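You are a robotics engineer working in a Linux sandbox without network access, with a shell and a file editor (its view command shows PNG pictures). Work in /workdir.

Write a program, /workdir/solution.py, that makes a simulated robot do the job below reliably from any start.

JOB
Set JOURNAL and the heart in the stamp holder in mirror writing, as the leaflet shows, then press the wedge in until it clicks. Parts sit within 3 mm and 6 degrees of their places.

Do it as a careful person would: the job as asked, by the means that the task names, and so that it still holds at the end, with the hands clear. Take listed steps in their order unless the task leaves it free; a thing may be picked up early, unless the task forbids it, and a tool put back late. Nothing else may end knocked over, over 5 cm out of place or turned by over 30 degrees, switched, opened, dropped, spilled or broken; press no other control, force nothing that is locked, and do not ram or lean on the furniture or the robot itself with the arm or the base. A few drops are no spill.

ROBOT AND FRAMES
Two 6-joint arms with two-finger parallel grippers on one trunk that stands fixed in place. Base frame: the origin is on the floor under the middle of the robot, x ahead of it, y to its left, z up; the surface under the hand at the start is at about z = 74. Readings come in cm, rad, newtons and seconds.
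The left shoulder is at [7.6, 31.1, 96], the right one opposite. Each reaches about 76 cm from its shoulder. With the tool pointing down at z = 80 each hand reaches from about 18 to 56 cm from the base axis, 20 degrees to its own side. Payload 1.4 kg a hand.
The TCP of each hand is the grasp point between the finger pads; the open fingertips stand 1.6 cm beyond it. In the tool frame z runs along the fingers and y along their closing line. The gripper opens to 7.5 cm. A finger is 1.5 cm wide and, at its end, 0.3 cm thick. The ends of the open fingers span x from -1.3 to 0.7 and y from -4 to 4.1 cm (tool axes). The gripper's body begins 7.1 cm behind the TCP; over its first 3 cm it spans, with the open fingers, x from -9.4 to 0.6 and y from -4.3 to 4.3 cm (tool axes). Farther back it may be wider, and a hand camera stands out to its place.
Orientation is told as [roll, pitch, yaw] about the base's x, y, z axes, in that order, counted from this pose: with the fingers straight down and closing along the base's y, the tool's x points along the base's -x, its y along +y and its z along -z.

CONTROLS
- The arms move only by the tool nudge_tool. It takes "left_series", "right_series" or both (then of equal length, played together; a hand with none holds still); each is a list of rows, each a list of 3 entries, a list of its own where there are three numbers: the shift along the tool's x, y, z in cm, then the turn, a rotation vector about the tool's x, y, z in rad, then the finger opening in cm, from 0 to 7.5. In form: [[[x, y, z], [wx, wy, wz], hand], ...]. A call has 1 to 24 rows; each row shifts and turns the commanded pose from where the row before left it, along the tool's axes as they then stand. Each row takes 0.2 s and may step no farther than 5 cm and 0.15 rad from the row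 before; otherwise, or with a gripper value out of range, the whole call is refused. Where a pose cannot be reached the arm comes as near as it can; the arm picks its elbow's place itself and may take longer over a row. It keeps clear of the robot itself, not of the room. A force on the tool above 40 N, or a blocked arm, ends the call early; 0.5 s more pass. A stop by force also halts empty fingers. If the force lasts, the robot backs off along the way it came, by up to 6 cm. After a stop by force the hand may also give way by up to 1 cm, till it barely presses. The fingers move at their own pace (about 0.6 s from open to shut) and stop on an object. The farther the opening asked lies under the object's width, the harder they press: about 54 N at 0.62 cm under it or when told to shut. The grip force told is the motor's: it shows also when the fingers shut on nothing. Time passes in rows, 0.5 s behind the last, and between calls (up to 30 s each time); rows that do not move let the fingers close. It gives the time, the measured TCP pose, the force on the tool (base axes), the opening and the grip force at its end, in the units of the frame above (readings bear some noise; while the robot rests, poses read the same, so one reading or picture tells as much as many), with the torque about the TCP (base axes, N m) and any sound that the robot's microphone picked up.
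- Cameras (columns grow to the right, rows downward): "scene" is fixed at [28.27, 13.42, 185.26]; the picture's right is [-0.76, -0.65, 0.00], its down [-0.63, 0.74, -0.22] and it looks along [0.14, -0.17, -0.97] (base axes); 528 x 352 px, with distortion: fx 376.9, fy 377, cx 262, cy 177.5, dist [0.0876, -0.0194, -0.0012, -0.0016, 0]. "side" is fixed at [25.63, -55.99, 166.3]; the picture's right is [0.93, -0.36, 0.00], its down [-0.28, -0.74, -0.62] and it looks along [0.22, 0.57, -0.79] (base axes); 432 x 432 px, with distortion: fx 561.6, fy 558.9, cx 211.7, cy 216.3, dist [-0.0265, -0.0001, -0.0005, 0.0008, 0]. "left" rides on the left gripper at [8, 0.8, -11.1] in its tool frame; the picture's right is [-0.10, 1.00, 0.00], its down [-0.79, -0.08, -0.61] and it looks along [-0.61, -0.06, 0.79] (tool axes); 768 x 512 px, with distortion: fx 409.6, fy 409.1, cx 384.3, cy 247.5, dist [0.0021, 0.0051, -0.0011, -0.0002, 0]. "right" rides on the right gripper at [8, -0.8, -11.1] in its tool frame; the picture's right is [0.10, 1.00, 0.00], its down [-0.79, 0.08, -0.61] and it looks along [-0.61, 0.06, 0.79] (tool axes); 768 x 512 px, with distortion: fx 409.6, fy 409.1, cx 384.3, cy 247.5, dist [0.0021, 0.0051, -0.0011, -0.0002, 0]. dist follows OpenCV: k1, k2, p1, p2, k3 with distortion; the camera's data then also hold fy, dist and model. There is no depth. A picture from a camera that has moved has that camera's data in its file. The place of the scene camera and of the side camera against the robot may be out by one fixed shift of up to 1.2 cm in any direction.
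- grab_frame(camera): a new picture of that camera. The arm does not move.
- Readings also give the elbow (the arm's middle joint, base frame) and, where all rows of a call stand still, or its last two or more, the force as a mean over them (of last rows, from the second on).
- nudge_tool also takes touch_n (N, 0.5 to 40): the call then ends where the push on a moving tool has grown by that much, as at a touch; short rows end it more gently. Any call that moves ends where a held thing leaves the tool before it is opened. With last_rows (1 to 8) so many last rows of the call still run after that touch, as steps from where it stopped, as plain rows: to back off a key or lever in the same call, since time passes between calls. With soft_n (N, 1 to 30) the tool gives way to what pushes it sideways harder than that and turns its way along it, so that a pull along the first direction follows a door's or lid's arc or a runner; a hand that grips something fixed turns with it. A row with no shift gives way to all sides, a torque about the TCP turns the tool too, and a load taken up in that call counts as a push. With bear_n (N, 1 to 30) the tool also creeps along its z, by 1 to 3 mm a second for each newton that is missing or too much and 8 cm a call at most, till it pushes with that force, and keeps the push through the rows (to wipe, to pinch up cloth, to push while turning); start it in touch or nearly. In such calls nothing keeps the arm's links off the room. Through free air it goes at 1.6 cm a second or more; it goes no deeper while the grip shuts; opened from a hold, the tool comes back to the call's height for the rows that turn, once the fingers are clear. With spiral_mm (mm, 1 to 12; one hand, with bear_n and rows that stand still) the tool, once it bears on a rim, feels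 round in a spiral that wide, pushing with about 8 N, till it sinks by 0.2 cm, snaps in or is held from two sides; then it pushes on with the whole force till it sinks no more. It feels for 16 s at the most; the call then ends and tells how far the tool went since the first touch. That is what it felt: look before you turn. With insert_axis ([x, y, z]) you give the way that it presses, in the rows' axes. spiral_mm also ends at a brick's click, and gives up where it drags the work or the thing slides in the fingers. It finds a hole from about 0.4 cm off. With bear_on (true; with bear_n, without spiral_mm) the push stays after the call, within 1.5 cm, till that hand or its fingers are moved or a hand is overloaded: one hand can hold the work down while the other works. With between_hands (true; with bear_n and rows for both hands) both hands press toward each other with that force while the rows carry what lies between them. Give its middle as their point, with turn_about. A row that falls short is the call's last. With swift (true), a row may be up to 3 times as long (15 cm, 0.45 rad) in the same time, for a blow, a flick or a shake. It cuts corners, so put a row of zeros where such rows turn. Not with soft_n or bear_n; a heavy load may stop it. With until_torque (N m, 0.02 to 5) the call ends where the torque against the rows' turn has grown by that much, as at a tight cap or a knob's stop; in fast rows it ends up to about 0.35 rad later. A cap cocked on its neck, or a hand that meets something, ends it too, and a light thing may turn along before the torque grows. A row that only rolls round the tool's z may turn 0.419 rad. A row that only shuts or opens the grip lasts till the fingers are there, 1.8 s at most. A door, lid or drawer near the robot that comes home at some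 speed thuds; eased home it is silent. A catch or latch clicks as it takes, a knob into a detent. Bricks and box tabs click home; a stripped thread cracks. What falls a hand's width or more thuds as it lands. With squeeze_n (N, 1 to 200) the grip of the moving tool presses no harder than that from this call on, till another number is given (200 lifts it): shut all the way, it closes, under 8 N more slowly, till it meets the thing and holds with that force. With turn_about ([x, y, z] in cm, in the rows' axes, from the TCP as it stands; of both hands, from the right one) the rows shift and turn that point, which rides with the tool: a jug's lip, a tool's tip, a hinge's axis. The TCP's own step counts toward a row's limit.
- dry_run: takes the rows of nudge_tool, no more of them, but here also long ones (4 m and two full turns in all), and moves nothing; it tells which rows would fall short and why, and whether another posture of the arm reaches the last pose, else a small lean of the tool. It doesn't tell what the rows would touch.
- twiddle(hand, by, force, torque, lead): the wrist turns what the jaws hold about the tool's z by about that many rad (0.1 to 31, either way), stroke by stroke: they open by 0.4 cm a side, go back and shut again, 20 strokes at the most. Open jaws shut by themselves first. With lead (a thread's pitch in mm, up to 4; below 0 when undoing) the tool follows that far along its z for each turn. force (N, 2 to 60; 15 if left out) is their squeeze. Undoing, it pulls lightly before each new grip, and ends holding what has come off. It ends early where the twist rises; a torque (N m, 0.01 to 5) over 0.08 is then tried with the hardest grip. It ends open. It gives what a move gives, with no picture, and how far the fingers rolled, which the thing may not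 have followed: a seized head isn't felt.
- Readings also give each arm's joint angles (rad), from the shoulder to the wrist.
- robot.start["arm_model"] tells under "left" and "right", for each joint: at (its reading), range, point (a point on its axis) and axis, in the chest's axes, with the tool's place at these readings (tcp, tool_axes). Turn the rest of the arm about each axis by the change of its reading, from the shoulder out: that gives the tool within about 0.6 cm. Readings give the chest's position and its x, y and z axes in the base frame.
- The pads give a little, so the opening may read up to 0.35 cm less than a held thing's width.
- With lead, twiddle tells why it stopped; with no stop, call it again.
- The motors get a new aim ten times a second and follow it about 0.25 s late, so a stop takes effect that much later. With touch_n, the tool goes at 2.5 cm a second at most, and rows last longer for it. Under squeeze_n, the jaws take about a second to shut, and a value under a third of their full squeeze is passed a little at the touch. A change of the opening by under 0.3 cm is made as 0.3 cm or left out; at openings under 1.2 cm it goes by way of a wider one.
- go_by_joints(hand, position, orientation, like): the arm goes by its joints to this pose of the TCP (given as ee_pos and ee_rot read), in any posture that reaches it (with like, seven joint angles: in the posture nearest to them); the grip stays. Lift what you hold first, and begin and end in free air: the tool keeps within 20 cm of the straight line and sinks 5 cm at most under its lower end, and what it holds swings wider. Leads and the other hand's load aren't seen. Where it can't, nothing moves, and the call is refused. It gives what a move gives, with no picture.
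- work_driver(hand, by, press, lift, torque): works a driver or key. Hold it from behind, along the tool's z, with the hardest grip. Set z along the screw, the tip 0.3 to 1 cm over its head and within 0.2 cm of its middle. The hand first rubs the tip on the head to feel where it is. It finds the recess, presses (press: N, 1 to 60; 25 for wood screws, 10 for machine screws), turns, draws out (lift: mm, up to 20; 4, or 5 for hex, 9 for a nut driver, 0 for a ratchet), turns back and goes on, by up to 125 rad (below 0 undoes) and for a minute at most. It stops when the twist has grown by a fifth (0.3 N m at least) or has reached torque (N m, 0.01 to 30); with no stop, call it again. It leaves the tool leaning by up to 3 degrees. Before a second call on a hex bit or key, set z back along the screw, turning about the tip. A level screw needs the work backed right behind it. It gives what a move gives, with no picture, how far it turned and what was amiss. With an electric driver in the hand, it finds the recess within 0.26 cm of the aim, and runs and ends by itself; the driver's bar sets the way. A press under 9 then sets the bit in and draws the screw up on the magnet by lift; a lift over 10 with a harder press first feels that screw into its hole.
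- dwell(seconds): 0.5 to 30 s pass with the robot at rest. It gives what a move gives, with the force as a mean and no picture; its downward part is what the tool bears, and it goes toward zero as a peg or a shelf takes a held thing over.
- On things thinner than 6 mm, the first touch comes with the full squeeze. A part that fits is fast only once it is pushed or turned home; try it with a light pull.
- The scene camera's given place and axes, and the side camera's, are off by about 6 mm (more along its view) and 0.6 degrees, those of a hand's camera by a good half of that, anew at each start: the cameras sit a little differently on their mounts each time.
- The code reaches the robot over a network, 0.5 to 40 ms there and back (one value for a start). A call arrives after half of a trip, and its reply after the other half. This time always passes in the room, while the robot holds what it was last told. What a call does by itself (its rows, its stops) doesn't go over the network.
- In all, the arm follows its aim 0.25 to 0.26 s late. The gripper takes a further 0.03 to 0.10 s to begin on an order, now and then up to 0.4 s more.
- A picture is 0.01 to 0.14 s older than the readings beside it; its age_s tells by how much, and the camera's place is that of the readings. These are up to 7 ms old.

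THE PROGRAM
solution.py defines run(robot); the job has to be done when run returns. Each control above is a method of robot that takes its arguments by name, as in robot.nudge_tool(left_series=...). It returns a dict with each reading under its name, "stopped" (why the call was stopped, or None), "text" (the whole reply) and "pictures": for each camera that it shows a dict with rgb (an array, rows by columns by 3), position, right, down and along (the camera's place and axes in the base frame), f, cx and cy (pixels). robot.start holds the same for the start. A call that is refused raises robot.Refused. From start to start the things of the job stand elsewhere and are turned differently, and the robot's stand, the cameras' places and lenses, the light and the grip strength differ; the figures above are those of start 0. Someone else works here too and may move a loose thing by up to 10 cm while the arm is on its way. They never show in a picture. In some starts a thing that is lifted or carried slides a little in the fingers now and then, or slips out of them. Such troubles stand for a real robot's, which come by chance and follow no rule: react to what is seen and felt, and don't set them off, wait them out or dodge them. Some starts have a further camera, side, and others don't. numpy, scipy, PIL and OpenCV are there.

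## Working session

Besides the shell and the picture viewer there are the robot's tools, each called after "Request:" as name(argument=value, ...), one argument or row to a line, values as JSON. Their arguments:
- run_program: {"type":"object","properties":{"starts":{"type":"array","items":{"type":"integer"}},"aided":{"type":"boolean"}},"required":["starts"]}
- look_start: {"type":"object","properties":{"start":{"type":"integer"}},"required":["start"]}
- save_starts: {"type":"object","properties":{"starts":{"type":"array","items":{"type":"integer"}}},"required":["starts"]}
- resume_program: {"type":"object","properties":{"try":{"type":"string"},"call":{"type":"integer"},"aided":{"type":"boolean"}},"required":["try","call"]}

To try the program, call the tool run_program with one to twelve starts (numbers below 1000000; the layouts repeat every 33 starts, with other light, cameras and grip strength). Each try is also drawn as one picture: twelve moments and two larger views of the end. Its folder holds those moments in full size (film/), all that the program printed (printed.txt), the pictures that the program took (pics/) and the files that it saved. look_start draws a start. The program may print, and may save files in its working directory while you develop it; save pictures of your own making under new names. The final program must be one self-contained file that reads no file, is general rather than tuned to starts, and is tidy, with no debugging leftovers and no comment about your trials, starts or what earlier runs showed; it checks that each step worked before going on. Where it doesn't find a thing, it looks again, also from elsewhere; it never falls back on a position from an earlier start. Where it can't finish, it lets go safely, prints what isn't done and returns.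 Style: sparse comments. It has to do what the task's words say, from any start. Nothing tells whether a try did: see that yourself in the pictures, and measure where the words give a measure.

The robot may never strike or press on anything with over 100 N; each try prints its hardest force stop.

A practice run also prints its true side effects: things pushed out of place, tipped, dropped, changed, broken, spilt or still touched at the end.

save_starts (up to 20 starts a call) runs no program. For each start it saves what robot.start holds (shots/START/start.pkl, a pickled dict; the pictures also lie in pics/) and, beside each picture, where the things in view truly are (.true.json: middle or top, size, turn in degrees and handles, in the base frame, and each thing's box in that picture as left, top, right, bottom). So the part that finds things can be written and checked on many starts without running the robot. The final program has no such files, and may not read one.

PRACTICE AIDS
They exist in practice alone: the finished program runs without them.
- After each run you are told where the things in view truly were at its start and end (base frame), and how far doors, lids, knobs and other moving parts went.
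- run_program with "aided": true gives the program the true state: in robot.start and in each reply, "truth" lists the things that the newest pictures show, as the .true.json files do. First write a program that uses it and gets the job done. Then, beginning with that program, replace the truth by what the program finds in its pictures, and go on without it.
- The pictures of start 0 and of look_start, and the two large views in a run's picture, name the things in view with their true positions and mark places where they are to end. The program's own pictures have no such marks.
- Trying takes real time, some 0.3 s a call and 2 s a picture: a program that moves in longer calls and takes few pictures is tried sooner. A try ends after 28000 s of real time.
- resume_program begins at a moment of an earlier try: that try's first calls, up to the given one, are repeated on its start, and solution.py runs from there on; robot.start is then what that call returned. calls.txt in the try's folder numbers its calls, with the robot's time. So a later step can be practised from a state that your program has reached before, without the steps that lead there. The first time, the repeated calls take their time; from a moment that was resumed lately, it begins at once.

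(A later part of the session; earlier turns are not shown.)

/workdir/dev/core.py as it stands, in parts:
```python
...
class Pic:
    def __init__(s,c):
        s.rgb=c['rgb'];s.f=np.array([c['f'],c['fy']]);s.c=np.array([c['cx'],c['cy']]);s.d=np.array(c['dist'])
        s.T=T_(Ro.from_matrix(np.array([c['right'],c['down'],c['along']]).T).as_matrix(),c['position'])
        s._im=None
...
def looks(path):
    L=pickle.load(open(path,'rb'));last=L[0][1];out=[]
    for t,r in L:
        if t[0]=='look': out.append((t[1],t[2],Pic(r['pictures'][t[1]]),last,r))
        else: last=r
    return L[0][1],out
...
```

```bash
cd /workdir; mkdir -p src; python - <<'E'
art=open('tmp/art.txt').read().rstrip('\n').split('\n')
art=[(l[:19]+'.'+l[20:]) if 17<=i<33 else l for i,l in enumerate(art)]
open('src/p1.py','w').write('''"""Sets JOURNAL and the heart in the stamp holder and locks them with the wedge.

Units are cm, rad and N; poses are 4 x 4 matrices. The holder is first put where both
hands reach it upright. The hand cameras find every part and correct the arms' readings.
"""
import itertools

import cv2
import numpy as np
from scipy.spatial.transform import Rotation

TABLE, TRAY, SAFE = 74.0, 74.4, 78.4
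ZONE = np.array([[18.0, -52.0], [78.0, 52.0]])

# The holder's red end is at its +x. Blocks stand in it with their axes along its axes.
HALF_LENGTH, HALF_WIDTH, RIM = 8.2, 1.82, 2.1
SLOT_END, SLOT_SIDE, FLOOR = 7.0, 1.02, 0.58
DEPTH = 1.8
WIDTHS = {'J': 1.20, 'O': 1.72, 'U': 1.59, 'R': 1.63, 'N': 1.68, 'A': 1.57, 'L': 1.45,
          'heart': 1.52, 'E': 1.48, 'S': 1.30, 'T': 1.40}
LINE = ['J', 'O', 'U', 'R', 'N', 'A', 'L', 'heart']

# The mirrored faces from above, in the order of WIDTHS, 0.08 cm a cell.
FACES = """
'''+'\n'.join(art)+'''
"""

# Outline of a finger in the tool frame, y from its inner face.
FINGER = np.array([[-3.596, 0.135, -1.781], [-1.732, 0.007, 0.268], [-0.466, 0.008, 1.679],
                   [0.586, 0.013, 1.687], [0.632, 0.276, 1.699], [0.643, 0.754, -1.05],
                   [0.665, 2.345, -4.912]])
TIP = 1.69
BULK = np.array([[x, side * y, z] for side in (-1, 1) for x, y, z in (
    (-9.4, 4.3, -7.1), (-9.4, 4.3, -10.1), (0.7, 6.0, -5.0), (9.7, 3.0, -9.8), (11.1, 3.0, -11.6))])
DOWN = np.diag([-1.0, 1.0, -1.0, 1.0])
''')
E
cat > src/p2.py <<'E'


class Failure(Exception):
    pass


def frame(place=(0, 0, 0), turn=(0, 0, 0)):
    T = np.eye(4)
    T[:3, :3] = cv2.Rodrigues(np.array(turn, float))[0]
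    T[:3, 3] = place
    return T


def flat(x, y, z, yaw):
    return frame((x, y, z), (0, 0, yaw))


def invert(T):
    out = np.eye(4)
    out[:3, :3] = T[:3, :3].T
    out[:3, 3] = -T[:3, 3] @ T[:3, :3]
    return out


def apply(T, points):
    return np.asarray(points, float) @ T[:3, :3].T + T[:3, 3]


def rotvec(R):
    return cv2.Rodrigues(np.ascontiguousarray(R[:3, :3]))[0].ravel()


def offset(A, B):
    """Shift and turn, along the outer axes, that take B to A."""
    return np.concatenate([A[:3, 3] - B[:3, 3], rotvec(A[:3, :3] @ B[:3, :3].T)])


def displaced(T, by):
    out = frame(turn=by[3:] if len(by) > 3 else (0, 0, 0)) @ T
    out[:3, 3] = T[:3, 3] + by[:3]
    return out


def raised(T, by):
    return displaced(T, (0, 0, by))


def heading(T):
    return np.arctan2(T[1, 0], T[0, 0])


def wrap(angle):
    return (angle + np.pi) % (2 * np.pi) - np.pi


def variances(*sigmas):
    return np.diag(np.square(sigmas))


UPPER, FORE, KINK, WRIST = 26.4, np.hypot(24.5, 6.0), np.arctan2(6.0, 24.5), 7.4
GRIPPER = np.array([4.4, 0.0, 16.63])
FLANGE = np.array([[0.0, 0, 1], [0, 1, 0], [-1, 0, 0]])
LOW = np.array([-2.4, -1.45, 0.5, -1.48, -1.48, -2.0])
HIGH = np.array([2.4, 2.0, 2.9, 1.48, 1.48, 2.0])


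def forward(base, joints):
    swing, shoulder, elbow, wrist, side, roll = joints
    fore = shoulder + elbow - np.pi / 2
    pitch = fore + wrist
    out = 2 + UPPER * np.sin(shoulder) + FORE * np.cos(fore - KINK) + WRIST * np.cos(pitch)
    up = UPPER * np.cos(shoulder) - FORE * np.sin(fore - KINK) - WRIST * np.sin(pitch)
    T = (frame(turn=(0, 0, swing)) @ frame((out, 0, up), (0, pitch, 0))
         @ frame(turn=(0, 0, side)) @ frame(turn=(roll, 0, 0)))
    T[:3, :3] = T[:3, :3] @ FLANGE
    T[:3, 3] += base + T[:3, :3] @ GRIPPER
    return T


def backward(base, T):
    """Joint angles for a tool pose; beyond reach the elbow comes out straight."""
    x, y, up = T[:3, 3] - T[:3, :3] @ GRIPPER - base
    swing = np.arctan2(y, x)
    N = frame(turn=(0, 0, -swing))[:3, :3] @ T[:3, :3] @ FLANGE.T
    pitch = np.arctan2(-N[2, 0], N[0, 0])
    out, up = np.hypot(x, y) - 2 - WRIST * np.cos(pitch), up + WRIST * np.sin(pitch)
    cosine = (out ** 2 + up ** 2 - UPPER ** 2 - FORE ** 2) / (2 * UPPER * FORE)
    bend = np.arccos(min(1.0, max(-1.0, cosine)))
    shoulder = np.arctan2(out, up) - np.arctan2(FORE * np.sin(bend), UPPER + FORE * np.cos(bend))
    elbow = bend + KINK
    return np.array([swing, shoulder, elbow, pitch - shoulder - elbow + np.pi / 2,
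                     np.arcsin(min(1.0, max(-1.0, N[1, 0]))), np.arctan2(-N[1, 2], N[1, 1])])


def ring(x, y, z):
    corners = [(-x, -y, z), (x, -y, z), (x, y, z), (-x, y, z)]
    return [(corners[k - 1], corners[k]) for k in range(4)]


def posts(x, y, low, high):
    return [((i * x, j * y, low), (i * x, j * y, high)) for i in (-1, 1) for j in (-1, 1)]


class Thing:
    """A part with its visible edges and solid boxes, the origin under its middle."""

    def __init__(self, name, size, edges, boxes):
        self.name, self.size = name, np.array(size)
        self.edges, self.boxes = np.array(edges, float), np.array(boxes, float)
        self.corners = np.unique(self.edges.reshape(-1, 3), axis=0)
        self.pose = None
        self.seat = None
        self.seen = -1

    def middle(self, pose=None):
        return apply(self.pose if pose is None else pose, (0, 0, self.size[2] / 2))


def make_things():
    L, W, e, s = HALF_LENGTH, HALF_WIDTH, SLOT_END, SLOT_SIDE
    things = [Thing('holder', (2 * L, 2 * W, RIM),
                    ring(L, W, 0) + ring(L, W, RIM) + posts(L, W, 0, RIM) + ring(e, s, RIM)
                    + ring(e, s, FLOOR) + posts(e, s, FLOOR, RIM),
                    [[(-L, -W, 0), (L, W, FLOOR)], [(-L, -W, 0), (L, -s, RIM)],
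                     [(-L, s, 0), (L, W, RIM)], [(-L, -W, 0), (-e, W, RIM)],
                     [(e, -W, 0), (L, W, RIM)]])]
    y = DEPTH / 2 - 0.016
    for name, width in WIDTHS.items():
        x = width / 2 - 0.017
        things.append(Thing(name, (width, DEPTH, 2.5),
                            ring(x, y, 0) + posts(x, y, 0, 2.25) + ring(x - 0.02, y - 0.02, 2.37),
                            [[(-x, -y, 0), (x, y, 2.25)]]))
    x, foot, knee, top = 0.685, 0.375, 0.66, 2.18
    slopes = [((i * foot, j * y, 0), (i * x, j * y, knee)) for i in (-1, 1) for j in (-1, 1)]
    things.append(Thing('wedge', (1.4, DEPTH, 2.2),
                        ring(x, y, top) + posts(x, y, knee, top) + ring(foot, y, 0) + slopes,
                        [[(-x, -y, knee), (x, y, top)], [(-foot, -y, 0), (foot, y, top)]]))
    return {thing.name: thing for thing in things}


def blur(image, sigma):
    return cv2.GaussianBlur(image.astype(np.float32), (0, 0), sigma)


def blobs(mask, scale):
    """Middle and area of each patch in a plan of the table."""
    _, _, stats, middles = cv2.connectedComponentsWithStats(mask.astype(np.uint8))
    return [(ZONE[0] + middle / scale, area / scale ** 2)
            for middle, area in zip(middles[1:], stats[1:, cv2.CC_STAT_AREA])]


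def read_plan(plan, scale, points):
    cells = np.round((points[..., :2] - ZONE[0]) * scale).astype(int)
    inside = ((cells >= 0) & (cells < plan.shape[::-1])).all(-1)
    cells = cells * inside[..., None]
    return plan[cells[..., 1], cells[..., 0]] * inside


class Picture:
    """An undistorted picture; its colours are told against the table's blue."""

    def __init__(self, data, tint=None):
        self.K = np.array([[data['f'], 0, data['cx']], [0, data.get('fy', data['f']), data['cy']],
                           [0, 0, 1]])
        rgb = np.asarray(data['rgb'], np.float32)
        maps = cv2.initUndistortRectifyMap(self.K, np.array(data.get('dist', [0] * 5), float), None,
                                           self.K, rgb.shape[1::-1], cv2.CV_32FC1)
        rgb = cv2.remap(rgb, *maps, cv2.INTER_CUBIC, borderMode=cv2.BORDER_REPLICATE)
        self.rgb = blur(np.maximum(rgb, 0), 0.7)
        self.pose = frame(data['position'])
        axes = np.array([data['right'], data['down'], data['along']]).T
        self.pose[:3, :3] = Rotation.from_matrix(axes).as_matrix()
        self.covered = np.zeros(rgb.shape[:2], bool)

        logs = np.log(blur(self.rgb, 0.7) + 4)
        cool = logs[..., 2] - logs[..., 0]
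        lit = logs[..., 1] > np.percentile(logs[..., 1], 90) - 0.8
        self.tint = np.percentile(cool[lit], 90) if tint is None else tint
        table = lit & (cool > min(self.tint, np.percentile(cool[lit], 99)) - 0.06)
        logs -= np.median(logs[table], axis=0)
        self.light = logs[..., 1]
        red, blue = logs[..., 0] - self.light, logs[..., 2] - self.light
        self.warmth = red - blue
        self.blue = (self.warmth < 0.19) & (self.light > -1.0)
        self.warm = self.warmth > 0.6
        self.pink = (red > 0.4) & (red < 0.78) & (red + blue > 0.13) & (self.light > -0.8)
        self.red = red > 0.85

    def project(self, points):
        local = apply(invert(self.pose), points) @ self.K.T
        return local[..., :2] / np.maximum(local[..., 2:], 0.5)

    def cover(self, points, margin=4):
        mask = np.zeros(self.covered.shape, np.uint8)
        cv2.fillConvexPoly(mask, cv2.convexHull(self.project(points).round().astype(np.int32)), 1)
        self.covered |= cv2.dilate(mask, np.ones((2 * margin + 1,) * 2, np.uint8)) > 0

    def shows(self, points):
        uv = self.project(points)
        shown = ((uv > 4) & (uv < np.array(self.covered.shape[::-1]) - 5)).all(1)
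        shown[shown] = ~self.covered[uv[shown, 1].astype(int), uv[shown, 0].astype(int)]
        return shown

    def plan(self, image, height, scale):
        """The image laid onto a level plane over the table, with scale cells a cm."""
        cell = np.array([[1 / scale, 0, ZONE[0, 0]], [0, 1 / scale, ZONE[0, 1]],
                         [0, 0, height], [0, 0, 1]])
        warp = self.K @ (invert(self.pose) @ cell)[:3]
        size = ((ZONE[1] - ZONE[0]) * scale).astype(int)
        plan = cv2.warpPerspective(np.asarray(image, np.float32), warp, tuple(map(int, size)),
                                   flags=cv2.INTER_LINEAR | cv2.WARP_INVERSE_MAP)
        ahead = warp[2, 0] * np.arange(size[0]) + warp[2, 1] * np.arange(size[1])[:, None]
        return plan * (ahead + warp[2, 2] > 3)

    def share(self, mask, points):
        points = points[self.shows(points)]
        uv = self.project(points).astype(int)
        return mask[uv[:, 1], uv[:, 0]].mean() if len(points) else 0.0

    def probe(self, image, points, along, reach):
        """The strongest edge across each model point: normal, distance in px, strength.

        In a one-channel image only steps up along the normal count.
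        """
        uv = self.project(points)
        tangent = self.project(points + 1e-3 * along) - uv
        tangent /= np.linalg.norm(tangent, axis=1, keepdims=True) + 1e-12
        normal = tangent[:, ::-1] * (1, -1)
        steps = np.arange(-reach - 1, reach + 1.01, 0.5)
        profile = 0
        for beside in (-1, 0, 1):
            at = (uv + beside * tangent)[:, None] + normal[:, None] * steps[:, None]
            profile = profile + cv2.remap(image, at.astype(np.float32), None, cv2.INTER_LINEAR,
                                          borderMode=cv2.BORDER_REPLICATE) / 3
        slope = profile[:, 2:] - profile[:, :-2]
        slope = np.linalg.norm(slope, axis=2) if image.ndim == 3 else np.maximum(slope, 0)
        peak = np.clip(slope.argmax(1), 1, slope.shape[1] - 2)
        a, b, c = (slope[np.arange(len(uv)), peak + k] for k in (-1, 0, 1))
        between = np.clip(0.5 * (a - c) / np.minimum(a - 2 * b + c, -1e-6), -1, 1)
        strength = np.clip((b - 2.5) / 12, 0, 1) * (b >= a) * (b >= c)
        apart = uv[None] - uv[:, None]
        across = np.abs((apart * normal[:, None]).sum(2))
        crowded = ((across > 0.4) & (across < 2.5) & (np.abs(tangent @ tangent.T) > 0.9)
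                   & (np.abs((apart * tangent[:, None]).sum(2)) < 6)).any(1)
        return normal, steps[peak + 1] + between / 2, strength * np.where(crowded, 0.2, 1)


def sample(edges, spacing):
    counts = np.maximum(1, np.linalg.norm(edges[:, 1] - edges[:, 0], axis=1) // spacing).astype(int)
    parts = np.concatenate([(np.arange(n) + 1) / (n + 1) for n in counts])
    edges = np.repeat(edges, counts, axis=0)
    along = edges[:, 1] - edges[:, 0]
    return edges[:, 0] + parts[:, None] * along, along


def hidden(points, eye, thing, pose, slack):
    points, eye = apply(invert(pose), points), apply(invert(pose), eye)
    rays = eye - points
    rays = np.where(np.abs(rays) < 1e-9, 1e-9, rays)[:, None]
    a = (thing.boxes[:, 0] - slack - points[:, None]) / rays
    b = (thing.boxes[:, 1] + slack - points[:, None]) / rays
    enter, leave = np.minimum(a, b).max(2), np.maximum(a, b).min(2)
    return ((enter < leave) & (leave > 0) & (enter < 1)).any(1)


class Fit:
    """A pose that is pulled, step by step, onto the edges in a picture."""

    def __init__(self, picture, pose, doubt):
        self.picture, self.guess, self.pose = picture, pose, pose
        self.prior = np.linalg.inv(doubt)
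        self.quality, self.count = 0.0, 0
        self.information, self.pull = np.zeros((6, 6)), np.zeros(6)

    def step(self, image, points, along, reach):
        self.quality, self.count = 0.0, len(points)
        if self.count < 6:
            return
        picture = self.picture
        normal, distance, strength = picture.probe(image, points, along, reach)
        local = apply(invert(picture.pose), points)
        slope = normal * picture.K[0, 0] / local[:, 2:]
        slope = np.c_[slope, -(slope * local[:, :2]).sum(1) / local[:, 2]] @ picture.pose[:3, :3].T
        J = np.c_[slope, np.cross(points - self.pose[:3, 3], slope)]
        strayed, move = offset(self.pose, self.guess), np.zeros(6)
        for sigma in np.maximum(0.35, reach * np.array([0.6, 0.4, 0.25, 0.17, 0.17])):
            weight = strength / (sigma ** 2 + (distance - J @ move) ** 2)
            self.information = J.T @ (J * weight[:, None])
            move = np.linalg.solve(self.information + self.prior,
                                   J.T @ (weight * distance) - self.prior @ strayed)
        left = distance - J @ move
        self.pull = J.T @ (weight * left)
        self.pose = displaced(self.pose, move)
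        self.quality = np.mean((np.abs(left) < 0.9) & (strength > 0.15))

    def outline(self, thing, outside, reaches):
        """Fits the silhouette; the image 'outside' is brighter beyond the thing."""
        for reach in reaches:
            corners = apply(self.pose, thing.corners)
            hull = cv2.convexHull(self.picture.project(corners).astype(np.float32),
                                  returnPoints=False).ravel()
            edges = np.stack([corners[hull], corners[np.roll(hull, -1)]], axis=1)
            points, along = sample(edges, 0.2 + thing.size[0] / 60)
            shown = self.picture.shows(points)
            self.step(outside, points[shown], along[shown], reach)
        return self

    def edges(self, thing, reaches, others=()):
        eye = self.picture.pose[:3, 3]
        for reach in reaches:
            points, along = sample(apply(self.pose, thing.edges), 0.22 + thing.size[0] / 90)
            shown = self.picture.shows(points) & ~hidden(points, eye, thing, self.pose, -0.02)
            for other, pose in others:
                shown &= ~hidden(points, eye, other, pose, 0.08)
            self.step(self.picture.rgb, points[shown], along[shown], reach)
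        return self

    def measurement(self, thing):
        """The pose that the picture alone gives, with its covariance."""
        cover = np.linalg.inv(self.information + np.diag([0.3, 0.3, 0.3, 30, 30, 30]))
        ray = self.pose[:3, 3] - self.picture.pose[:3, 3]
        depth, tilt, yaw = (0.005, 0.004, 0.002) if thing.name == 'holder' else (0.015, 0.03, 0.01)
        floor = variances(0.015, 0.015, 0.015, tilt, tilt, yaw)
        floor[:3, :3] += np.outer(ray, ray) * depth ** 2
        return displaced(self.pose, cover @ self.pull), cover + floor


class Reader:
    """Finds and names the blocks by the marks on their faces."""
    SCALE, HALF, TURNS = 14, 14, 36

    def __init__(self):
        banks = [[row.split() for row in bank.split('\n')] for bank in FACES.strip().split('\n\n')]
        faces = [np.float32([['#+-.'.index(c) for c in row[k]] for row in bank])
                 for bank in banks for k in range(len(bank[0]))]
        y, x = np.mgrid[-self.HALF:self.HALF + 1, -self.HALF:self.HALF + 1] / self.SCALE
        marks, masks = [], []
        for face, width in zip(faces, WIDTHS.values()):
            for yaw in np.arange(self.TURNS) * 2 * np.pi / self.TURNS:
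                u, v = x * np.cos(yaw) + y * np.sin(yaw), y * np.cos(yaw) - x * np.sin(yaw)
                mark = cv2.remap(face, np.float32(8.5 + u / 0.08), np.float32(7.5 - v / 0.08),
                                 cv2.INTER_LINEAR, borderValue=3)
                mask = (np.abs(u) < width / 2 - 0.1) & (np.abs(v) < DEPTH / 2 - 0.12)
                mark = (mark - mark[mask].mean()) * mask
                marks.append(mark.ravel() / np.linalg.norm(mark))
                masks.append(mask.ravel())
        self.marks, self.masks = np.float32(marks).T, np.float32(masks).T

    def read(self, picture, height):
        """Name, place, yaw and likeness of each face near that height."""
        scale, half = self.SCALE, self.HALF
        pink = blur(picture.plan(picture.pink & ~picture.covered, height, scale), 0.55 * scale)
        top = cv2.dilate(pink, np.ones((scale + 1,) * 2, np.uint8))
        rows, columns = np.nonzero(((pink > 0.14) & (pink > 0.72 * top))[half:-half, half:-half])
        places = ZONE[0] + (np.c_[columns, rows] + half) / scale
        rays = np.c_[places, np.full(len(places), height)] - picture.pose[:3, 3]
        ranges = np.linalg.norm(rays, axis=1)
        sharp = np.flatnonzero(picture.K[0, 0] * -rays[:, 2] / ranges ** 2 > 5)
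        sharp = sharp[np.argsort(ranges[sharp])[:9000]]
        rows, columns, places = rows[sharp], columns[sharp], places[sharp]
        if not len(places):
            return []
        windows = [np.lib.stride_tricks.sliding_window_view(
            np.float32(picture.plan(image, height, scale)), (2 * half + 1,) * 2)[rows, columns]
            .reshape(len(rows), -1) for image in (picture.rgb[..., 0], ~picture.covered)]
        patches = windows[0] - windows[0].mean(1, keepdims=True)
        area = self.masks.sum(0)
        spread = patches ** 2 @ self.masks - (patches @ self.masks) ** 2 / area
        likeness = patches @ self.marks / np.sqrt(np.maximum(spread, 0) + 20 * area)
        likeness *= (windows[1] @ self.masks > 0.9 * area) * (area / area.max()) ** 0.15
        likeness = likeness.reshape(len(rows), len(WIDTHS), self.TURNS)
        found = []
        while likeness.max() > 0.7:
            at, k, turn = np.unravel_index(likeness.argmax(), likeness.shape)
            found.append((list(WIDTHS)[k], places[at], turn * 2 * np.pi / self.TURNS,
                          likeness[at, k, turn]))
            likeness[:, k] = 0
            likeness[np.linalg.norm(places - places[at], axis=1) < 1.1] = 0
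        return found


def spot_holder(picture):
    """Poses at which a brown bar with a red end lies on the blue table."""
    scale, height = 4, TABLE + 1.7
    clear = ~picture.covered
    shown, warm, blue = (picture.plan(mask, height, scale)
                         for mask in (clear, picture.warm & clear, picture.blue & clear))
    along = np.linspace(-15, 0, 31)
    body = np.array([[x, y, 0] for x in along for y in (-1.3, 0, 1.3)])
    around = np.array([[x, y, 0] for x in along for y in (-3.6, 3.6)])
    found = []
    for end, area in blobs(picture.plan(picture.red & clear, TABLE + RIM, scale) > 0.5, scale):
        if 0.6 < area < 14:
            poses = [flat(*end, TABLE, yaw) for yaw in np.arange(0, 2 * np.pi, 0.04)]
            inner, outer = (np.array([apply(T, points) for T in poses]) for points in (body, around))
            brown = read_plan(warm, scale, inner).sum(1) / (read_plan(shown, scale, inner).sum(1) + 12)
            free = read_plan(blue, scale, outer).sum(1) / (read_plan(shown, scale, outer).sum(1) + 4)
            best = np.argmax(brown + 0.3 * free)
            if brown[best] > 0.6 and free[best] > 0.3:
                found.append(poses[best] @ frame((-(HALF_LENGTH + SLOT_END) / 2, 0, 0)))
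    return found


def spot_wedge(picture):
    scale, height = 6, TRAY + 1.2
    dark = (picture.light < -1.05) & ~picture.warm & ~picture.covered
    dark = cv2.morphologyEx(np.uint8(picture.plan(dark, height, scale) > 0.5), cv2.MORPH_OPEN,
                            np.ones((5, 5), np.uint8))
    return [place for place, area in blobs(dark, scale) if 2.0 < area < 16]
E
cat > src/p3.py <<'E'


class Arm:
    """One arm. 'Read' poses are the motors'; true poses have the estimated errors added."""
    DOUBT = np.array([0.02, 0.02, 0.025, 0.04, 0.04, 0.04, 1.0, 1.0, 1.0])
    WOBBLE = np.array([0.05, 0.05, 0.05, 0.003, 0.003, 0.003])

    def __init__(self, robot, side):
        self.robot, self.side = robot, side
        self.sign = 1 if side == 'left' else -1
        self.base = np.array([6.0, 30.0 * self.sign, 96.0])
        self.errors = np.zeros(15)
        self.note(robot.start)
        self.command, self.trim, self.order = self.read, np.zeros(6), min(7.5, self.opening)
        self.held = self.grip = None
        self.parked = self.calibrated = False
        picture = Picture(robot.start['pictures'][side])
        self.tint, self.mount = picture.tint, invert(self.read) @ picture.pose
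        self.calibrate(picture)

    def note(self, reply):
        self.reply = reply
        self.read = frame(reply[self.side + '_ee_pos'])
        turn = Rotation.from_euler('xyz', reply[self.side + '_ee_rot']).as_matrix()
        self.read[:3, :3] = turn @ DOWN[:3, :3]
        self.joints = backward(self.base, self.read)
        self.opening = reply[self.side + '_opening']

    def calibrate(self, picture):
        """Finds how the camera sits from the outlines of the fingers."""
        edges = []
        for side in (-1, 1):
            line = (FINGER + (0, self.opening / 2, 0)) * (1, side, 1)
            edges += [(a, b)[::side] for a, b in zip(line, line[1:])]
        edges = apply(invert(self.mount), edges)
        picture.pose = np.eye(4)
        fit = Fit(picture, np.eye(4), variances(0.4, 0.4, 0.4, 0.004, 0.004, 0.004))
        bright = picture.rgb.sum(2) / np.float32(1.7)
        for reach in (22, 14, 8, 4, 3, 2, 2):
            fit.step(bright, *sample(apply(fit.pose, edges), 0.25), reach)
        self.calibrated = fit.quality > 0.7
        if self.calibrated:
            self.mount = self.mount @ invert(fit.pose)

    def pose(self, errors=None):
        errors = self.errors if errors is None else errors
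        T = forward(self.base + errors[6:9], self.joints + errors[:6])
        return T @ frame(errors[9:12], errors[12:])

    def solve(self, T):
        T = T @ invert(frame(self.errors[9:12], self.errors[12:]))
        return backward(self.base + self.errors[6:9], T) - self.errors[:6]

    def leeway(self, T):
        """How far the joints stay from their limits at this true pose."""
        joints = self.solve(T)
        return min((joints - LOW).min(), (HIGH - joints).min())

    def lowest(self, T):
        points = [BULK] + [(FINGER + (0, self.opening / 2, 0)) * (1, side, 1) for side in (-1, 1)]
        if self.held:
            points.append(apply(invert(self.grip), self.held.corners))
        return apply(T, np.vstack(points))[:, 2].min()

    def picture(self):
        data = self.robot.grab_frame(camera=self.side)['pictures'][self.side]
        picture = Picture(data, self.tint)
        if not self.calibrated and not self.held:
            self.calibrate(picture)
        self.mask(picture)
        return picture

    def mask(self, picture):
        picture.pose = self.mount
        heel = [[0.65, 0, -1.05], [-3, 0.1, -1.05]]
        root = [[x, y, -6] for x in (0.65, -6) for y in (0.1, 2.5)]
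        for part in (np.r_[FINGER[1:6], heel], np.r_[FINGER[[0, 5, 6]], heel, root]):
            for side in (-1, 1):
                picture.cover((part + (0, self.opening / 2, 0)) * (1, side, 1), 3)
        picture.cover(np.array([[0.7, y, z] for y in (-7, 7) for z in (-5.7, -9)]))
        picture.pose = self.pose() @ self.mount

    def send(self, path, **options):
        """Runs through read poses; tells whether the arm got to the end."""
        self.parked = False
        rows = []
        for goal in path:
            start, way = self.command, offset(goal, self.command)
            count = int(max(np.linalg.norm(way[:3]) / 4.5, np.linalg.norm(way[3:]) / 0.14)) + 1
            for k in range(1, count + 1):
                target = displaced(start, way * k / count)
                row = invert(self.command) @ target
                rows.append([row[:3, 3].tolist(), rotvec(row).tolist(), float(self.order)])
                self.command = self.command @ frame(*rows[-1][:2])
        for first in range(0, len(rows), 24):
            self.note(self.robot.nudge_tool(**{self.side + '_series': rows[first:first + 24]},
                                            **options))
            if self.reply['stopped'] or 'out of reach' in self.reply['text']:
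                self.command, self.trim = self.read, np.zeros(6)
                return False
        return True

    def aim(self, T):
        return displaced(forward(self.base, np.clip(self.solve(T), LOW - 0.03, HIGH + 0.03)), self.trim)

    def learn(self, T, gain):
        """Trims the command by a part of what is still missing to the true pose T."""
        missing = offset(T, self.pose())
        limit = np.array([1.5, 1.5, 1.5, 0.05, 0.05, 0.05])
        self.trim = np.clip(self.trim + gain * missing, -limit, limit)

    def line(self, T, pace=1.0, **options):
        """Goes straight to a true pose, by about pace cm a row."""
        start, goal = self.command, self.aim(T)
        way = offset(goal, start)
        count = int(np.linalg.norm(way[:3]) / pace) + 1
        return self.send([displaced(start, way * (k + 1) / count) for k in range(count)], **options)

    def settle(self, T, within=(0.08, 0.08, 0.1), tries=5):
        """Works off the joints' lag until the tool is that near T, along the tool's axes."""
        for _ in range(tries):
            if (np.abs((invert(T) @ self.pose())[:3, 3]) < within).all():
                return True
            self.learn(T, 0.7)
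            if not self.line(T):
                break
        return False

    def lifted(self, T):
        T = raised(T, max(0.0, SAFE - self.lowest(T)))
        inward = np.append(self.base[:2] - T[:2, 3], 0)
        for _ in range(30):
            if self.solve(T)[2] > LOW[2]:
                break
            T = displaced(T, 0.4 * inward / np.linalg.norm(inward))
        return T

    def travel(self, T):
        """Goes to a true pose over everything that stands on the table."""
        for _ in range(3):
            start, over = self.lifted(self.pose()), self.lifted(T)
            path = []
            if start[2, 3] - self.pose()[2, 3] > 0.5:
                way = offset(start, self.pose())
                path = [displaced(self.pose(), way * k) for k in (0.3, 0.65, 1, 1)]
            a, b = self.solve(start), self.solve(over)
            way = offset(over, start)
            count = int(max(np.linalg.norm(way[:3]) / 3, np.abs(b - a).max() / 0.1)) + 2
            for k in range(1, count + 1):
                joints = a + (b - a) * k / count + self.errors[:6]
                path.append(self.lifted(forward(self.base + self.errors[6:9], joints)))
            way = offset(T, over)
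            path += [displaced(over, way * k) for k in (0, 0.4, 0.75, 1) if way[2] < -0.3 or k == 1]
            held = self.held
            if self.send([self.aim(P) for P in path]):
                if np.abs(offset(T, self.pose())[:3]).max() < 2.5:
                    self.learn(T, 0.3)
                    return True
                self.command, self.trim = self.read, np.zeros(6)
            if held and not self.holds():
                return False
        return False

    def fingers(self, opening):
        self.order = opening
        self.send([self.command])
        for _ in range(3):
            if opening == 0 or abs(self.opening - opening) < 0.35:
                break
            self.send([self.command])

    def holds(self):
        return self.order == 0 and self.opening > 0.5

    def park(self):
        if not self.parked:
            self.parked = self.travel(frame((24, 48 * self.sign, 92)) @ DOWN)


class Belief:
    """Kalman filter over the errors of both arms and the poses of the resting things."""
    LOOSE = variances(20, 20, 0.03, 0.003, 0.003, 1.0)

    def __init__(self, arms, things):
        self.arms, self.things = arms, things
        self.slot = {arm: np.arange(15) + 15 * k for k, arm in enumerate(arms)}
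        self.slot.update({thing: np.arange(6) + 30 + 6 * k for k, thing in enumerate(things)})
        self.cover = np.eye(30 + 6 * len(things))
        for arm in arms:
            self.reset(self.slot[arm], variances(*arm.DOUBT, *arm.WOBBLE))

    def reset(self, slot, cover):
        self.cover[slot] = self.cover[:, slot] = 0
        self.cover[np.ix_(slot, slot)] = cover

    def loosen(self, thing, pose):
        thing.pose = pose
        self.reset(self.slot[thing], self.LOOSE)

    def age(self, arm):
        slot = self.slot[arm]
        arm.errors[9:] = 0
        self.reset(slot[9:], variances(*arm.WOBBLE))
        self.cover[slot[:9], slot[:9]] += (0.012 * arm.DOUBT) ** 2

    @staticmethod
    def slopes(arm, errors):
        """How the tool shifts (at the base's origin) and turns with each error."""
        back = invert(arm.pose(errors))
        return np.array([offset(arm.pose(errors + 1e-3 * e) @ back, np.eye(4)) / 1e-3
                         for e in np.eye(15)]).T

    @staticmethod
    def at(slopes, place):
        return np.vstack([slopes[:3] + np.cross(slopes[3:].T, place).T, slopes[3:]])

    def doubt(self, arm, slopes, place):
        """Covariance of a resting thing's pose as this arm's camera would see it."""
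        A = self.at(slopes, place)
        return (A @ self.cover[np.ix_(self.slot[arm], self.slot[arm])] @ A.T
                + variances(1, 1, 0.05, 0.005, 0.005, 0.2))

    def update(self, arm, sightings):
        """Takes (thing, pose in the tool frame, covariance, pose if it has been moved)."""
        def terms(thing, seen, slopes, change):
            T = arm.pose(arm.errors + change[self.slot[arm]]) @ seen
            H = np.zeros((6, len(change)))
            H[:, self.slot[arm]] = self.at(slopes, T[:3, 3])
            H[:, self.slot[thing]] = -np.eye(6)
            return offset(T, displaced(thing.pose, change[self.slot[thing]])), H

        def surprise(thing, seen, noise):
            gap, H = terms(thing, seen, slopes, change)
            return gap @ np.linalg.solve(H @ self.cover @ H.T + noise, gap)

        change = np.zeros(len(self.cover))
        slopes = self.slopes(arm, arm.errors)
        taken = []
        for thing, seen, noise, resting in sightings:
            if (thing.pose is None or abs(thing.pose[2, 3] - resting[2, 3]) > 0.25
                    or surprise(thing, seen, noise) > 25):
                self.loosen(thing, resting)
            if surprise(thing, seen, noise) < 40:
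                taken.append((thing, seen, noise))
        if not taken:
            return
        noise = np.zeros((6 * len(taken),) * 2)
        for k, sighting in enumerate(taken):
            noise[6 * k:6 * k + 6, 6 * k:6 * k + 6] = sighting[2]
        for _ in range(3):
            slopes = self.slopes(arm, arm.errors + change[self.slot[arm]])
            gaps, H = map(np.concatenate, zip(*[terms(thing, seen, slopes, change)
                                                for thing, seen, _ in taken]))
            gain = np.linalg.solve(H @ self.cover @ H.T + noise, H @ self.cover).T
            change = gain @ (H @ change - gaps)
        keep = np.eye(len(change)) - gain @ H
        self.cover = keep @ self.cover @ keep.T + gain @ noise @ gain.T
        for each in self.arms:
            each.errors = each.errors + change[self.slot[each]]
        for thing in self.things:
            if thing.pose is not None:
                thing.pose = displaced(thing.pose, change[self.slot[thing]])
E
cat > src/p4.py <<'E'


class Scene:
    """What the cameras have shown: the things, the free table and the arms' errors."""
    GRID = 2

    def __init__(self, robot, arms):
        self.robot, self.reader = robot, Reader()
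        self.things = make_things()
        self.holder, self.wedge = self.things['holder'], self.things['wedge']
        self.belief = Belief(arms, list(self.things.values()))
        self.free = np.zeros(((ZONE[1] - ZONE[0]) * self.GRID).astype(int)[::-1], np.float32)
        self.clock = 0

    def fresh(self, thing):
        return thing.seen == self.clock

    def note_free(self, picture, weight, reach):
        rows, columns = np.indices(self.free.shape) / self.GRID
        x, y = ZONE[0] - picture.pose[:2, 3]
        shown = picture.plan(~picture.covered, TABLE, self.GRID) > 0.99
        shown &= np.hypot(columns + x, rows + y) < reach
        blue = picture.plan(blur(picture.blue, 1.5), TABLE, self.GRID)
        self.free += weight * shown * (blue - self.free)

    def overview(self):
        """Places and areas of the brown and dark patches that the fixed camera shows."""
        picture = Picture(self.robot.grab_frame(camera='scene')['pictures']['scene'])
        self.note_free(picture, 0.9, 200)
        dark = picture.light < -1.0
        marks = picture.plan((picture.warmth > 0.55) | dark, TRAY + 1.5, 4) > 0.5
        return [(place, area) for place, area in blobs(marks, 4)
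                if 0.8 < area < 130 and place[0] < ZONE[1, 0] - 3]

    def look(self, arm):
        self.clock += 1
        self.belief.age(arm)
        picture = arm.picture()
        slopes = self.belief.slopes(arm, arm.errors)
        back = invert(arm.pose())
        if arm.held:
            self.inspect(arm, picture)

        def attempt(guess):
            return Fit(picture, guess, self.belief.doubt(arm, slopes, guess[:3, 3]))

        fits = {}
        if arm.held is not self.holder:
            fits[self.holder] = self.find_holder(picture, attempt)
        holder = fits[self.holder].pose if fits.get(self.holder) else self.holder.pose
        if arm.held is self.holder:
            holder = None
        fits.update(self.find_blocks(picture, attempt, holder, arm.held))
        if arm.held is not self.wedge and self.wedge.seat is None:
            fits[self.wedge] = self.find_wedge(picture, attempt, fits)

        sightings = []
        for thing, fit in fits.items():
            if fit:
                pose, noise = fit.measurement(thing)
                turn = offset(fit.pose, fit.guess) * (1, 1, 0, 0, 0, 1)
                sightings.append((thing, back @ pose, noise, displaced(fit.guess, turn)))
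                thing.seen, thing.seat = self.clock, None
        self.belief.update(arm, sightings)
        for thing in self.seated():
            thing.pose = self.holder.pose @ thing.seat
        picture.pose = arm.pose() @ arm.mount
        self.note_free(picture, 0.5, 32)
        return picture

    def seated(self):
        return [thing for thing in self.things.values() if thing.seat is not None]

    def inspect(self, arm, picture):
        """Measures how the held thing sits in the fingers and hides it from other searches."""
        thing, tool = arm.held, arm.pose()
        axes = np.kron(np.eye(2), tool[:3, :3])
        doubt = axes @ variances(0.15, 0.03, 0.1, 0.01, 0.03, 0.01) @ axes.T
        fit = Fit(picture, tool @ invert(arm.grip), doubt).edges(thing, (6, 3, 2, 2))
        arm.sure = fit.quality > 0.5
        if arm.sure:
            arm.grip = invert(fit.pose) @ tool
        picture.cover(apply(tool @ invert(arm.grip), thing.corners))

    def find_holder(self, picture, attempt):
        holder = self.holder
        cool = np.float32(200 * np.clip(0.7 - picture.warmth, 0, 0.5))

        def guesses():
            if holder.pose is not None and picture.shows(apply(holder.pose, holder.corners)).any():
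                yield holder.pose, (6, 3)
            for pose in spot_holder(picture):
                yield pose, (18, 9, 4)

        for guess, reaches in guesses():
            fit = attempt(guess).outline(holder, cool, reaches)
            inside = [(thing, fit.pose @ thing.seat) for thing in self.seated()]
            fit.edges(holder, (3, 2, 2), inside)
            ends = apply(fit.pose, [[x, y, RIM] for x in (7.4, 7.8) for y in (-0.6, 0, 0.6)])
            red = not picture.shows(ends).any() or picture.share(picture.red, ends) > 0.5
            if fit.quality > 0.5 and fit.count > 50 and red:
                return fit
        return None

    def tray_heading(self, place, poses):
        """The way that the blocks around a place are turned."""
        near = [(np.linalg.norm(T[:2, 3] - place), heading(T)) for T in poses if T[2, 2] > 0.9]
        near = [np.exp(1j * yaw) / (4 + gap) for gap, yaw in near if gap < 14]
        return np.angle(sum(near)) if near else None

    def support(self, picture, place):
        """Height of what a thing at this place stands on."""
        turns = np.linspace(0, 2 * np.pi, 24, endpoint=False)
        around = np.c_[place + 2.2 * np.c_[np.cos(turns), np.sin(turns)], np.full(24, TABLE)]
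        return TABLE if picture.share(picture.blue, around) > 0.4 else TRAY

    def find_blocks(self, picture, attempt, holder, held):
        eye, height = picture.pose[:3, 3], TRAY + 2.45
        faces = self.reader.read(picture, height)
        plain = [flat(*place, 0, yaw) for name, place, yaw, _ in faces if name not in 'ONS']
        fits = {}
        for name, place, yaw, _ in faces:
            thing = self.things[name]
            if thing is held:
                continue
            local = None if holder is None else apply(invert(holder), (*place, height))
            inside = holder is not None and (np.abs(local[:2]) < (SLOT_END, HALF_WIDTH)).all()
            foot = TABLE + FLOOR if inside else self.support(picture, place)
            place = eye[:2] + (place - eye[:2]) * (eye[2] - foot - 2.45) / (eye[2] - height)
            if name in 'ONS':
                known = thing.pose is not None and thing.pose[2, 2] > 0.9
                usual = heading(thing.pose) if known else self.tray_heading(place, plain)
                if usual is None:
                    continue
                yaw += np.pi * (abs(wrap(yaw - usual)) > np.pi / 2)
            guess = flat(*place, foot, yaw)
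            if inside:
                thing.seat, thing.seen = invert(holder) @ guess, self.clock
                continue
            fit = attempt(guess).edges(thing, (3, 2, 2))
            if fit.quality > 0.5 and fit.count > 25:
                fits[thing] = fit
        return fits

    def find_wedge(self, picture, attempt, fits):
        wedge = self.wedge
        bright = np.float32(60 * np.clip(picture.light, -2, 0))
        best = None
        for place in spot_wedge(picture):
            foot = self.support(picture, place)
            for yaw in np.arange(6) * np.pi / 6:
                fit = attempt(flat(*place, foot, yaw)).outline(wedge, bright, (6, 3, 2, 2))
                fit.score = fit.quality - 0.01 * fit.strain()
                if fit.quality > 0.7 and fit.count > 25 and (best is None or fit.score > best.score):
                    best = fit
        if best and wedge.pose is not None and best.pose[:2, 0] @ wedge.pose[:2, 0] < 0:
            best.pose, best.guess = (T @ flat(0, 0, 0, np.pi) for T in (best.pose, best.guess))
        return best
E
python - <<'E'
import re
p='/workdir/src/p2.py';s=open(p).read()
s=s.replace('''    def measurement(self, thing):''','''    def strain(self):
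        """How far the fit has left the guess's height and tilt, in variances."""
        strayed = offset(self.pose, self.guess) * (1, 1, 1, 1, 1, 1)
        return strayed[2:5] @ np.linalg.solve(np.linalg.inv(self.prior)[2:5, 2:5], strayed[2:5])

    def measurement(self, thing):''')
open(p,'w').write(s)
E
cat > dev/t1.py <<'E'
import sys,pickle,time,numpy as np
np.set_printoptions(suppress=True,linewidth=170,precision=2)
src=''.join(open(f'src/p{k}.py').read() for k in (1,2,3,4));open('tmp/lib.py','w').write(src);sys.path.insert(0,'tmp')
from lib import *
full={'heart':'heart block','wedge':'locking wedge','holder':'stamp holder'}
def test(path,step=1,verbose=1,skip=('grip',)):
    L=pickle.load(open(path,'rb'))
    class R: start=L[0][1]
    rob=R();arms={s:Arm(rob,s) for s in('left','right')};print([a.calibrated for a in arms.values()])
    sc=Scene(rob,list(arms.values()));last=rob.start;k=0
    T0={t['name']:t for t in rob.start['truth']}
    for t,r in L:
        if t[0]!='look': last=r;continue
        if t[1] not in arms or t[2] in skip: continue
        k+=1
        if k%step: continue
        a=arms[t[1]];a.note(last);rob.grab_frame=lambda camera:r
        before={n:th.pose for n,th in sc.things.items()};t0=time.time()
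        sc.look(a)
        out=[]
        for n,th in sc.things.items():
            if sc.fresh(th):
                tr=T0.get(full.get(n,f'letter {n.lower()} block'))
                e=np.linalg.norm(th.pose[:2,3]-tr['centre'][:2]) if tr else -1;dy=np.degrees(wrap(heading(th.pose))-np.radians(tr['yaw'])) if tr else 0
                out.append(f"{n[:2]} {e:.1f}/{(dy+180)%360-180:.0f}"+('' if before[n] is None else f"({np.linalg.norm(th.pose[:3,3]-before[n][:3,3]):.2f})"))
        if verbose: print(t[1][0],f'{time.time()-t0:.1f}s',' '.join(out),'| w',a.errors[9:12])
    for a in arms.values(): print(np.degrees(a.errors[:6]),a.errors[6:9])
    return sc
if __name__=='__main__': test(sys.argv[1],int(sys.argv[2]))
E
python dev/t1.py runs/007_start8/log.pkl 1
```

```text
[np.True_, np.True_]
l 0.1s J 0.5/2 O 0.4/1 N 0.4/2 A 0.6/1 L 0.5/1 E 0.5/0 | w [-0.  0. -0.]
l 0.1s J 0.6/1(0.09) O 0.5/1(0.13) N 0.5/1(0.11) L 0.5/1(0.11) E 0.6/1(0.06) | w [-0.01  0.02 -0.01]
l 0.1s ho 0.3/1 J 0.7/2(0.06) O 0.6/1(0.06) N 0.6/1(0.12) E 0.7/1(0.11) | w [-0.02 -0.05 -0.02]
l 0.1s J 0.7/2(0.13) N 0.6/3(0.05) A 0.8/2(0.10) L 0.7/2(0.06) E 0.8/1(0.10) | w [-0.03 -0.    0.03]
l 0.1s ho 0.4/1(0.31) J 0.6/1(0.15) O 0.5/1(0.11) N 0.5/2(0.09) A 0.7/1(0.12) L 0.6/1(0.08) E 0.7/1(0.13) | w [ 0.01 -0.04  0.02]
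l 0.1s ho 0.8/2(0.43) J 1.0/2(0.42) O 0.8/2(0.37) N 0.8/2(0.37) A 1.0/2(0.40) E 1.0/1(0.40) | w [ 0.05  0.06 -0.01]
l 0.2s ho 0.9/2(0.19) J 1.1/1(0.18) O 0.9/1(0.19) N 1.0/2(0.19) A 1.2/1(0.18) L 1.0/1(0.19) E 1.1/1(0.18) | w [0.04 0.07 0.  ]
l 0.1s ho 0.7/2(0.24) J 0.9/1(0.22) O 0.8/1(0.20) N 0.8/2(0.18) L 0.9/1(0.18) E 0.9/1(0.21) | w [-0.02 -0.03 -0.  ]
l 0.1s J 0.9/1(0.06) N 0.8/2(0.03) A 1.0/2(0.01) L 0.8/2(0.02) E 1.0/1(0.03) | w [ 0.02 -0.05  0.  ]
l 0.1s J 0.9/1(0.02) N 0.8/2(0.03) A 1.0/1(0.04) L 0.9/1(0.04) E 1.0/1(0.01) | w [ 0.05 -0.01 -0.02]
l 0.1s J 1.0/1(0.03) O 0.8/1(0.02) N 0.8/2(0.03) A 1.0/1(0.02) L 0.9/1(0.02) E 1.0/1(0.03) | w [ 0.03  0.03 -0.04]
l 0.1s N 0.9/2(0.01) A 1.0/1(0.01) L 0.9/1(0.01) E 1.0/1(0.01) | w [0.02 0.   0.01]
l 0.1s N 0.9/2(0.00) L 0.9/1(0.00) E 1.0/1(0.01) | w [ 0.01 -0.02  0.  ]
l 0.1s N 0.9/2(0.04) A 1.1/1(0.04) L 0.9/1(0.04) E 1.0/1(0.04) | w [-0.07 -0.   -0.01]
l 0.1s N 0.9/2(0.02) A 1.1/1(0.02) L 0.9/1(0.02) E 1.1/1(0.02) | w [-0.01  0.   -0.02]
l 0.1s J 1.0/1(0.02) N 0.9/2(0.01) A 1.1/1(0.02) L 0.9/1(0.01) E 1.0/1(0.02) | w [-0.06  0.01  0.01]
l 0.1s ho 0.8/2(0.05) J 1.0/1(0.06) O 0.8/1(0.06) N 0.8/2(0.06) A 1.0/1(0.06) L 0.9/1(0.06) E 1.0/1(0.06) | w [0.02 0.02 0.01]
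l 0.1s ho 1.2/2(0.45) J 1.3/2(0.38) O 1.1/2(0.33) N 1.1/2(0.31) A 1.4/2(0.35) L 1.2/2(0.30) E 1.3/2(0.37) | w [ 0.01 -0.03 -0.03]
l 0.1s ho 1.2/2(0.04) J 1.3/2(0.02) O 1.1/2(0.02) N 1.1/2(0.01) A 1.3/2(0.02) L 1.1/2(0.01) E 1.3/2(0.02) | w [ 0.03 -0.02  0.02]
l 0.1s ho 0.9/2(0.28) J 1.1/1(0.23) O 0.9/1(0.20) N 0.9/2(0.19) A 1.1/2(0.22) E 1.1/1(0.22) | w [-0.03 -0.02 -0.  ]
l 0.1s ho 0.9/1(0.11) J 1.1/1(0.03) O 0.9/1(0.03) N 1.0/2(0.03) A 1.1/2(0.03) L 1.0/2(0.03) E 1.1/1(0.03) | w [-0.01  0.02 -0.03]
l 0.1s O 0.9/1(0.02) N 0.9/2(0.02) L 1.0/1(0.02) E 1.1/1(0.02) | w [ 0.04  0.03 -0.  ]
r 0.1s he 0.3/1 S 0.2/1 T 0.3/1 | w [ 0. -0. -0.]
r 0.1s he 0.9/-1(0.81) S 0.9/-1(0.77) T 0.8/-1(0.56) | w [ 0.04 -0.03  0.03]
r 0.1s R 0.8/-1 he 0.8/-1(0.18) S 0.8/-1(0.19) T 0.7/-1(0.18) | w [-0.01 -0.03 -0.01]
r 0.1s R 0.7/-1(0.26) he 0.7/-1(0.27) S 0.7/-1(0.29) T 0.6/-1(0.31) | w [ 0.03 -0.01 -0.02]
r 0.1s R 0.6/-1(0.08) S 0.6/-1(0.08) T 0.5/-1(0.08) | w [-0.03  0.02  0.01]
r 0.1s ho 0.8/1(0.21) U 0.6/-0 R 0.6/0(0.68) he 0.6/-0(0.50) S 0.7/0(0.56) | w [-0.02 -0.03 -0.04]
r 0.1s ho 0.7/1(0.03) U 0.5/-0(0.04) R 0.5/0(0.04) he 0.5/0(0.06) S 0.6/0(0.04) T 0.6/1(0.04) | w [-0.01 -0.   -0.03]
r 0.1s ho 0.7/1(0.04) J 1.0/1(0.05) U 0.6/-0(0.03) R 0.5/0(0.03) he 0.5/1(0.03) S 0.6/1(0.02) T 0.6/1(0.02) | w [-0.07  0.02 -0.01]
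r 0.1s U 0.6/-0(0.03) R 0.6/0(0.02) he 0.5/1(0.02) S 0.6/0(0.03) T 0.6/1(0.03) | w [-0.01  0.04  0.  ]
r 0.1s ho 0.8/1(0.01) U 0.6/-0(0.00) R 0.5/0(0.01) he 0.5/0(0.02) S 0.6/0(0.02) T 0.6/1(0.03) | w [-0.02  0.05 -0.01]
r 0.1s ho 0.7/0(0.03) U 0.5/-0(0.02) R 0.5/0(0.03) he 0.5/0(0.04) S 0.6/0(0.04) T 0.5/1(0.05) | w [-0.06  0.06 -0.04]
r 0.1s ho 0.8/0(0.02) U 0.6/-0(0.02) R 0.5/1(0.02) he 0.5/0(0.02) S 0.6/0(0.02) | w [-0.01 -0.02 -0.01]
r 0.1s ho 0.8/1(0.02) U 0.6/-0(0.03) R 0.6/1(0.04) he 0.5/0(0.04) S 0.6/1(0.04) | w [-0.07 -0.01 -0.03]
r 0.1s ho 0.9/1(0.09) J 37.1/170(38.05) U 0.6/0(0.05) L 36.5/169(37.45) he 0.5/0(0.06) S 0.7/1(0.07) | w [-0.1  -0.01 -0.02]
r 0.1s ho 0.8/1(0.04) U 0.6/0(0.03) R 0.6/1(0.04) he 0.5/0(0.04) S 0.6/1(0.04) | w [ 0.05 -0.01 -0.03]
r 0.2s ho 0.8/1(0.04) U 0.5/0(0.05) R 0.5/1(0.05) he 0.5/0(0.05) S 0.6/1(0.05) T 0.6/1(0.05) | w [ 0.04  0.03 -0.05]
r 0.1s ho 0.8/0(0.00) U 0.5/0(0.01) R 0.5/1(0.01) he 0.5/0(0.01) S 0.6/1(0.01) T 0.6/1(0.01) | w [-0.02 -0.01  0.03]
r 0.1s ho 0.8/0(0.03) U 0.5/0(0.02) R 0.5/1(0.02) he 0.4/0(0.02) S 0.6/1(0.02) T 0.5/0(0.03) | w [0.03 0.01 0.  ]
r 0.1s ho 0.7/0(0.07) R 0.5/1(0.05) he 0.4/0(0.04) S 0.5/0(0.05) | w [-0.03 -0.03  0.01]
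r 0.1s R 0.4/1(0.06) he 0.3/0(0.05) S 0.5/0(0.05) T 0.4/0(0.05) | w [ 0.04  0.02 -0.01]
r 0.1s R 0.4/0(0.01) he 0.3/0(0.01) S 0.4/0(0.01) T 0.4/0(0.01) | w [-0.04  0.   -0.03]
r 0.1s U 0.4/-0(0.01) he 0.4/0(0.01) S 0.5/0(0.01) T 0.4/0(0.01) | w [-0.01 -0.   -0.03]
[-0.28 -0.32  1.23 -0.86  2.52  0.18] [0.23 0.26 0.54]
[ 1.16 -0.43  0.83 -2.58 -1.22  1.71] [-0.31 -0.27  0.53]
```

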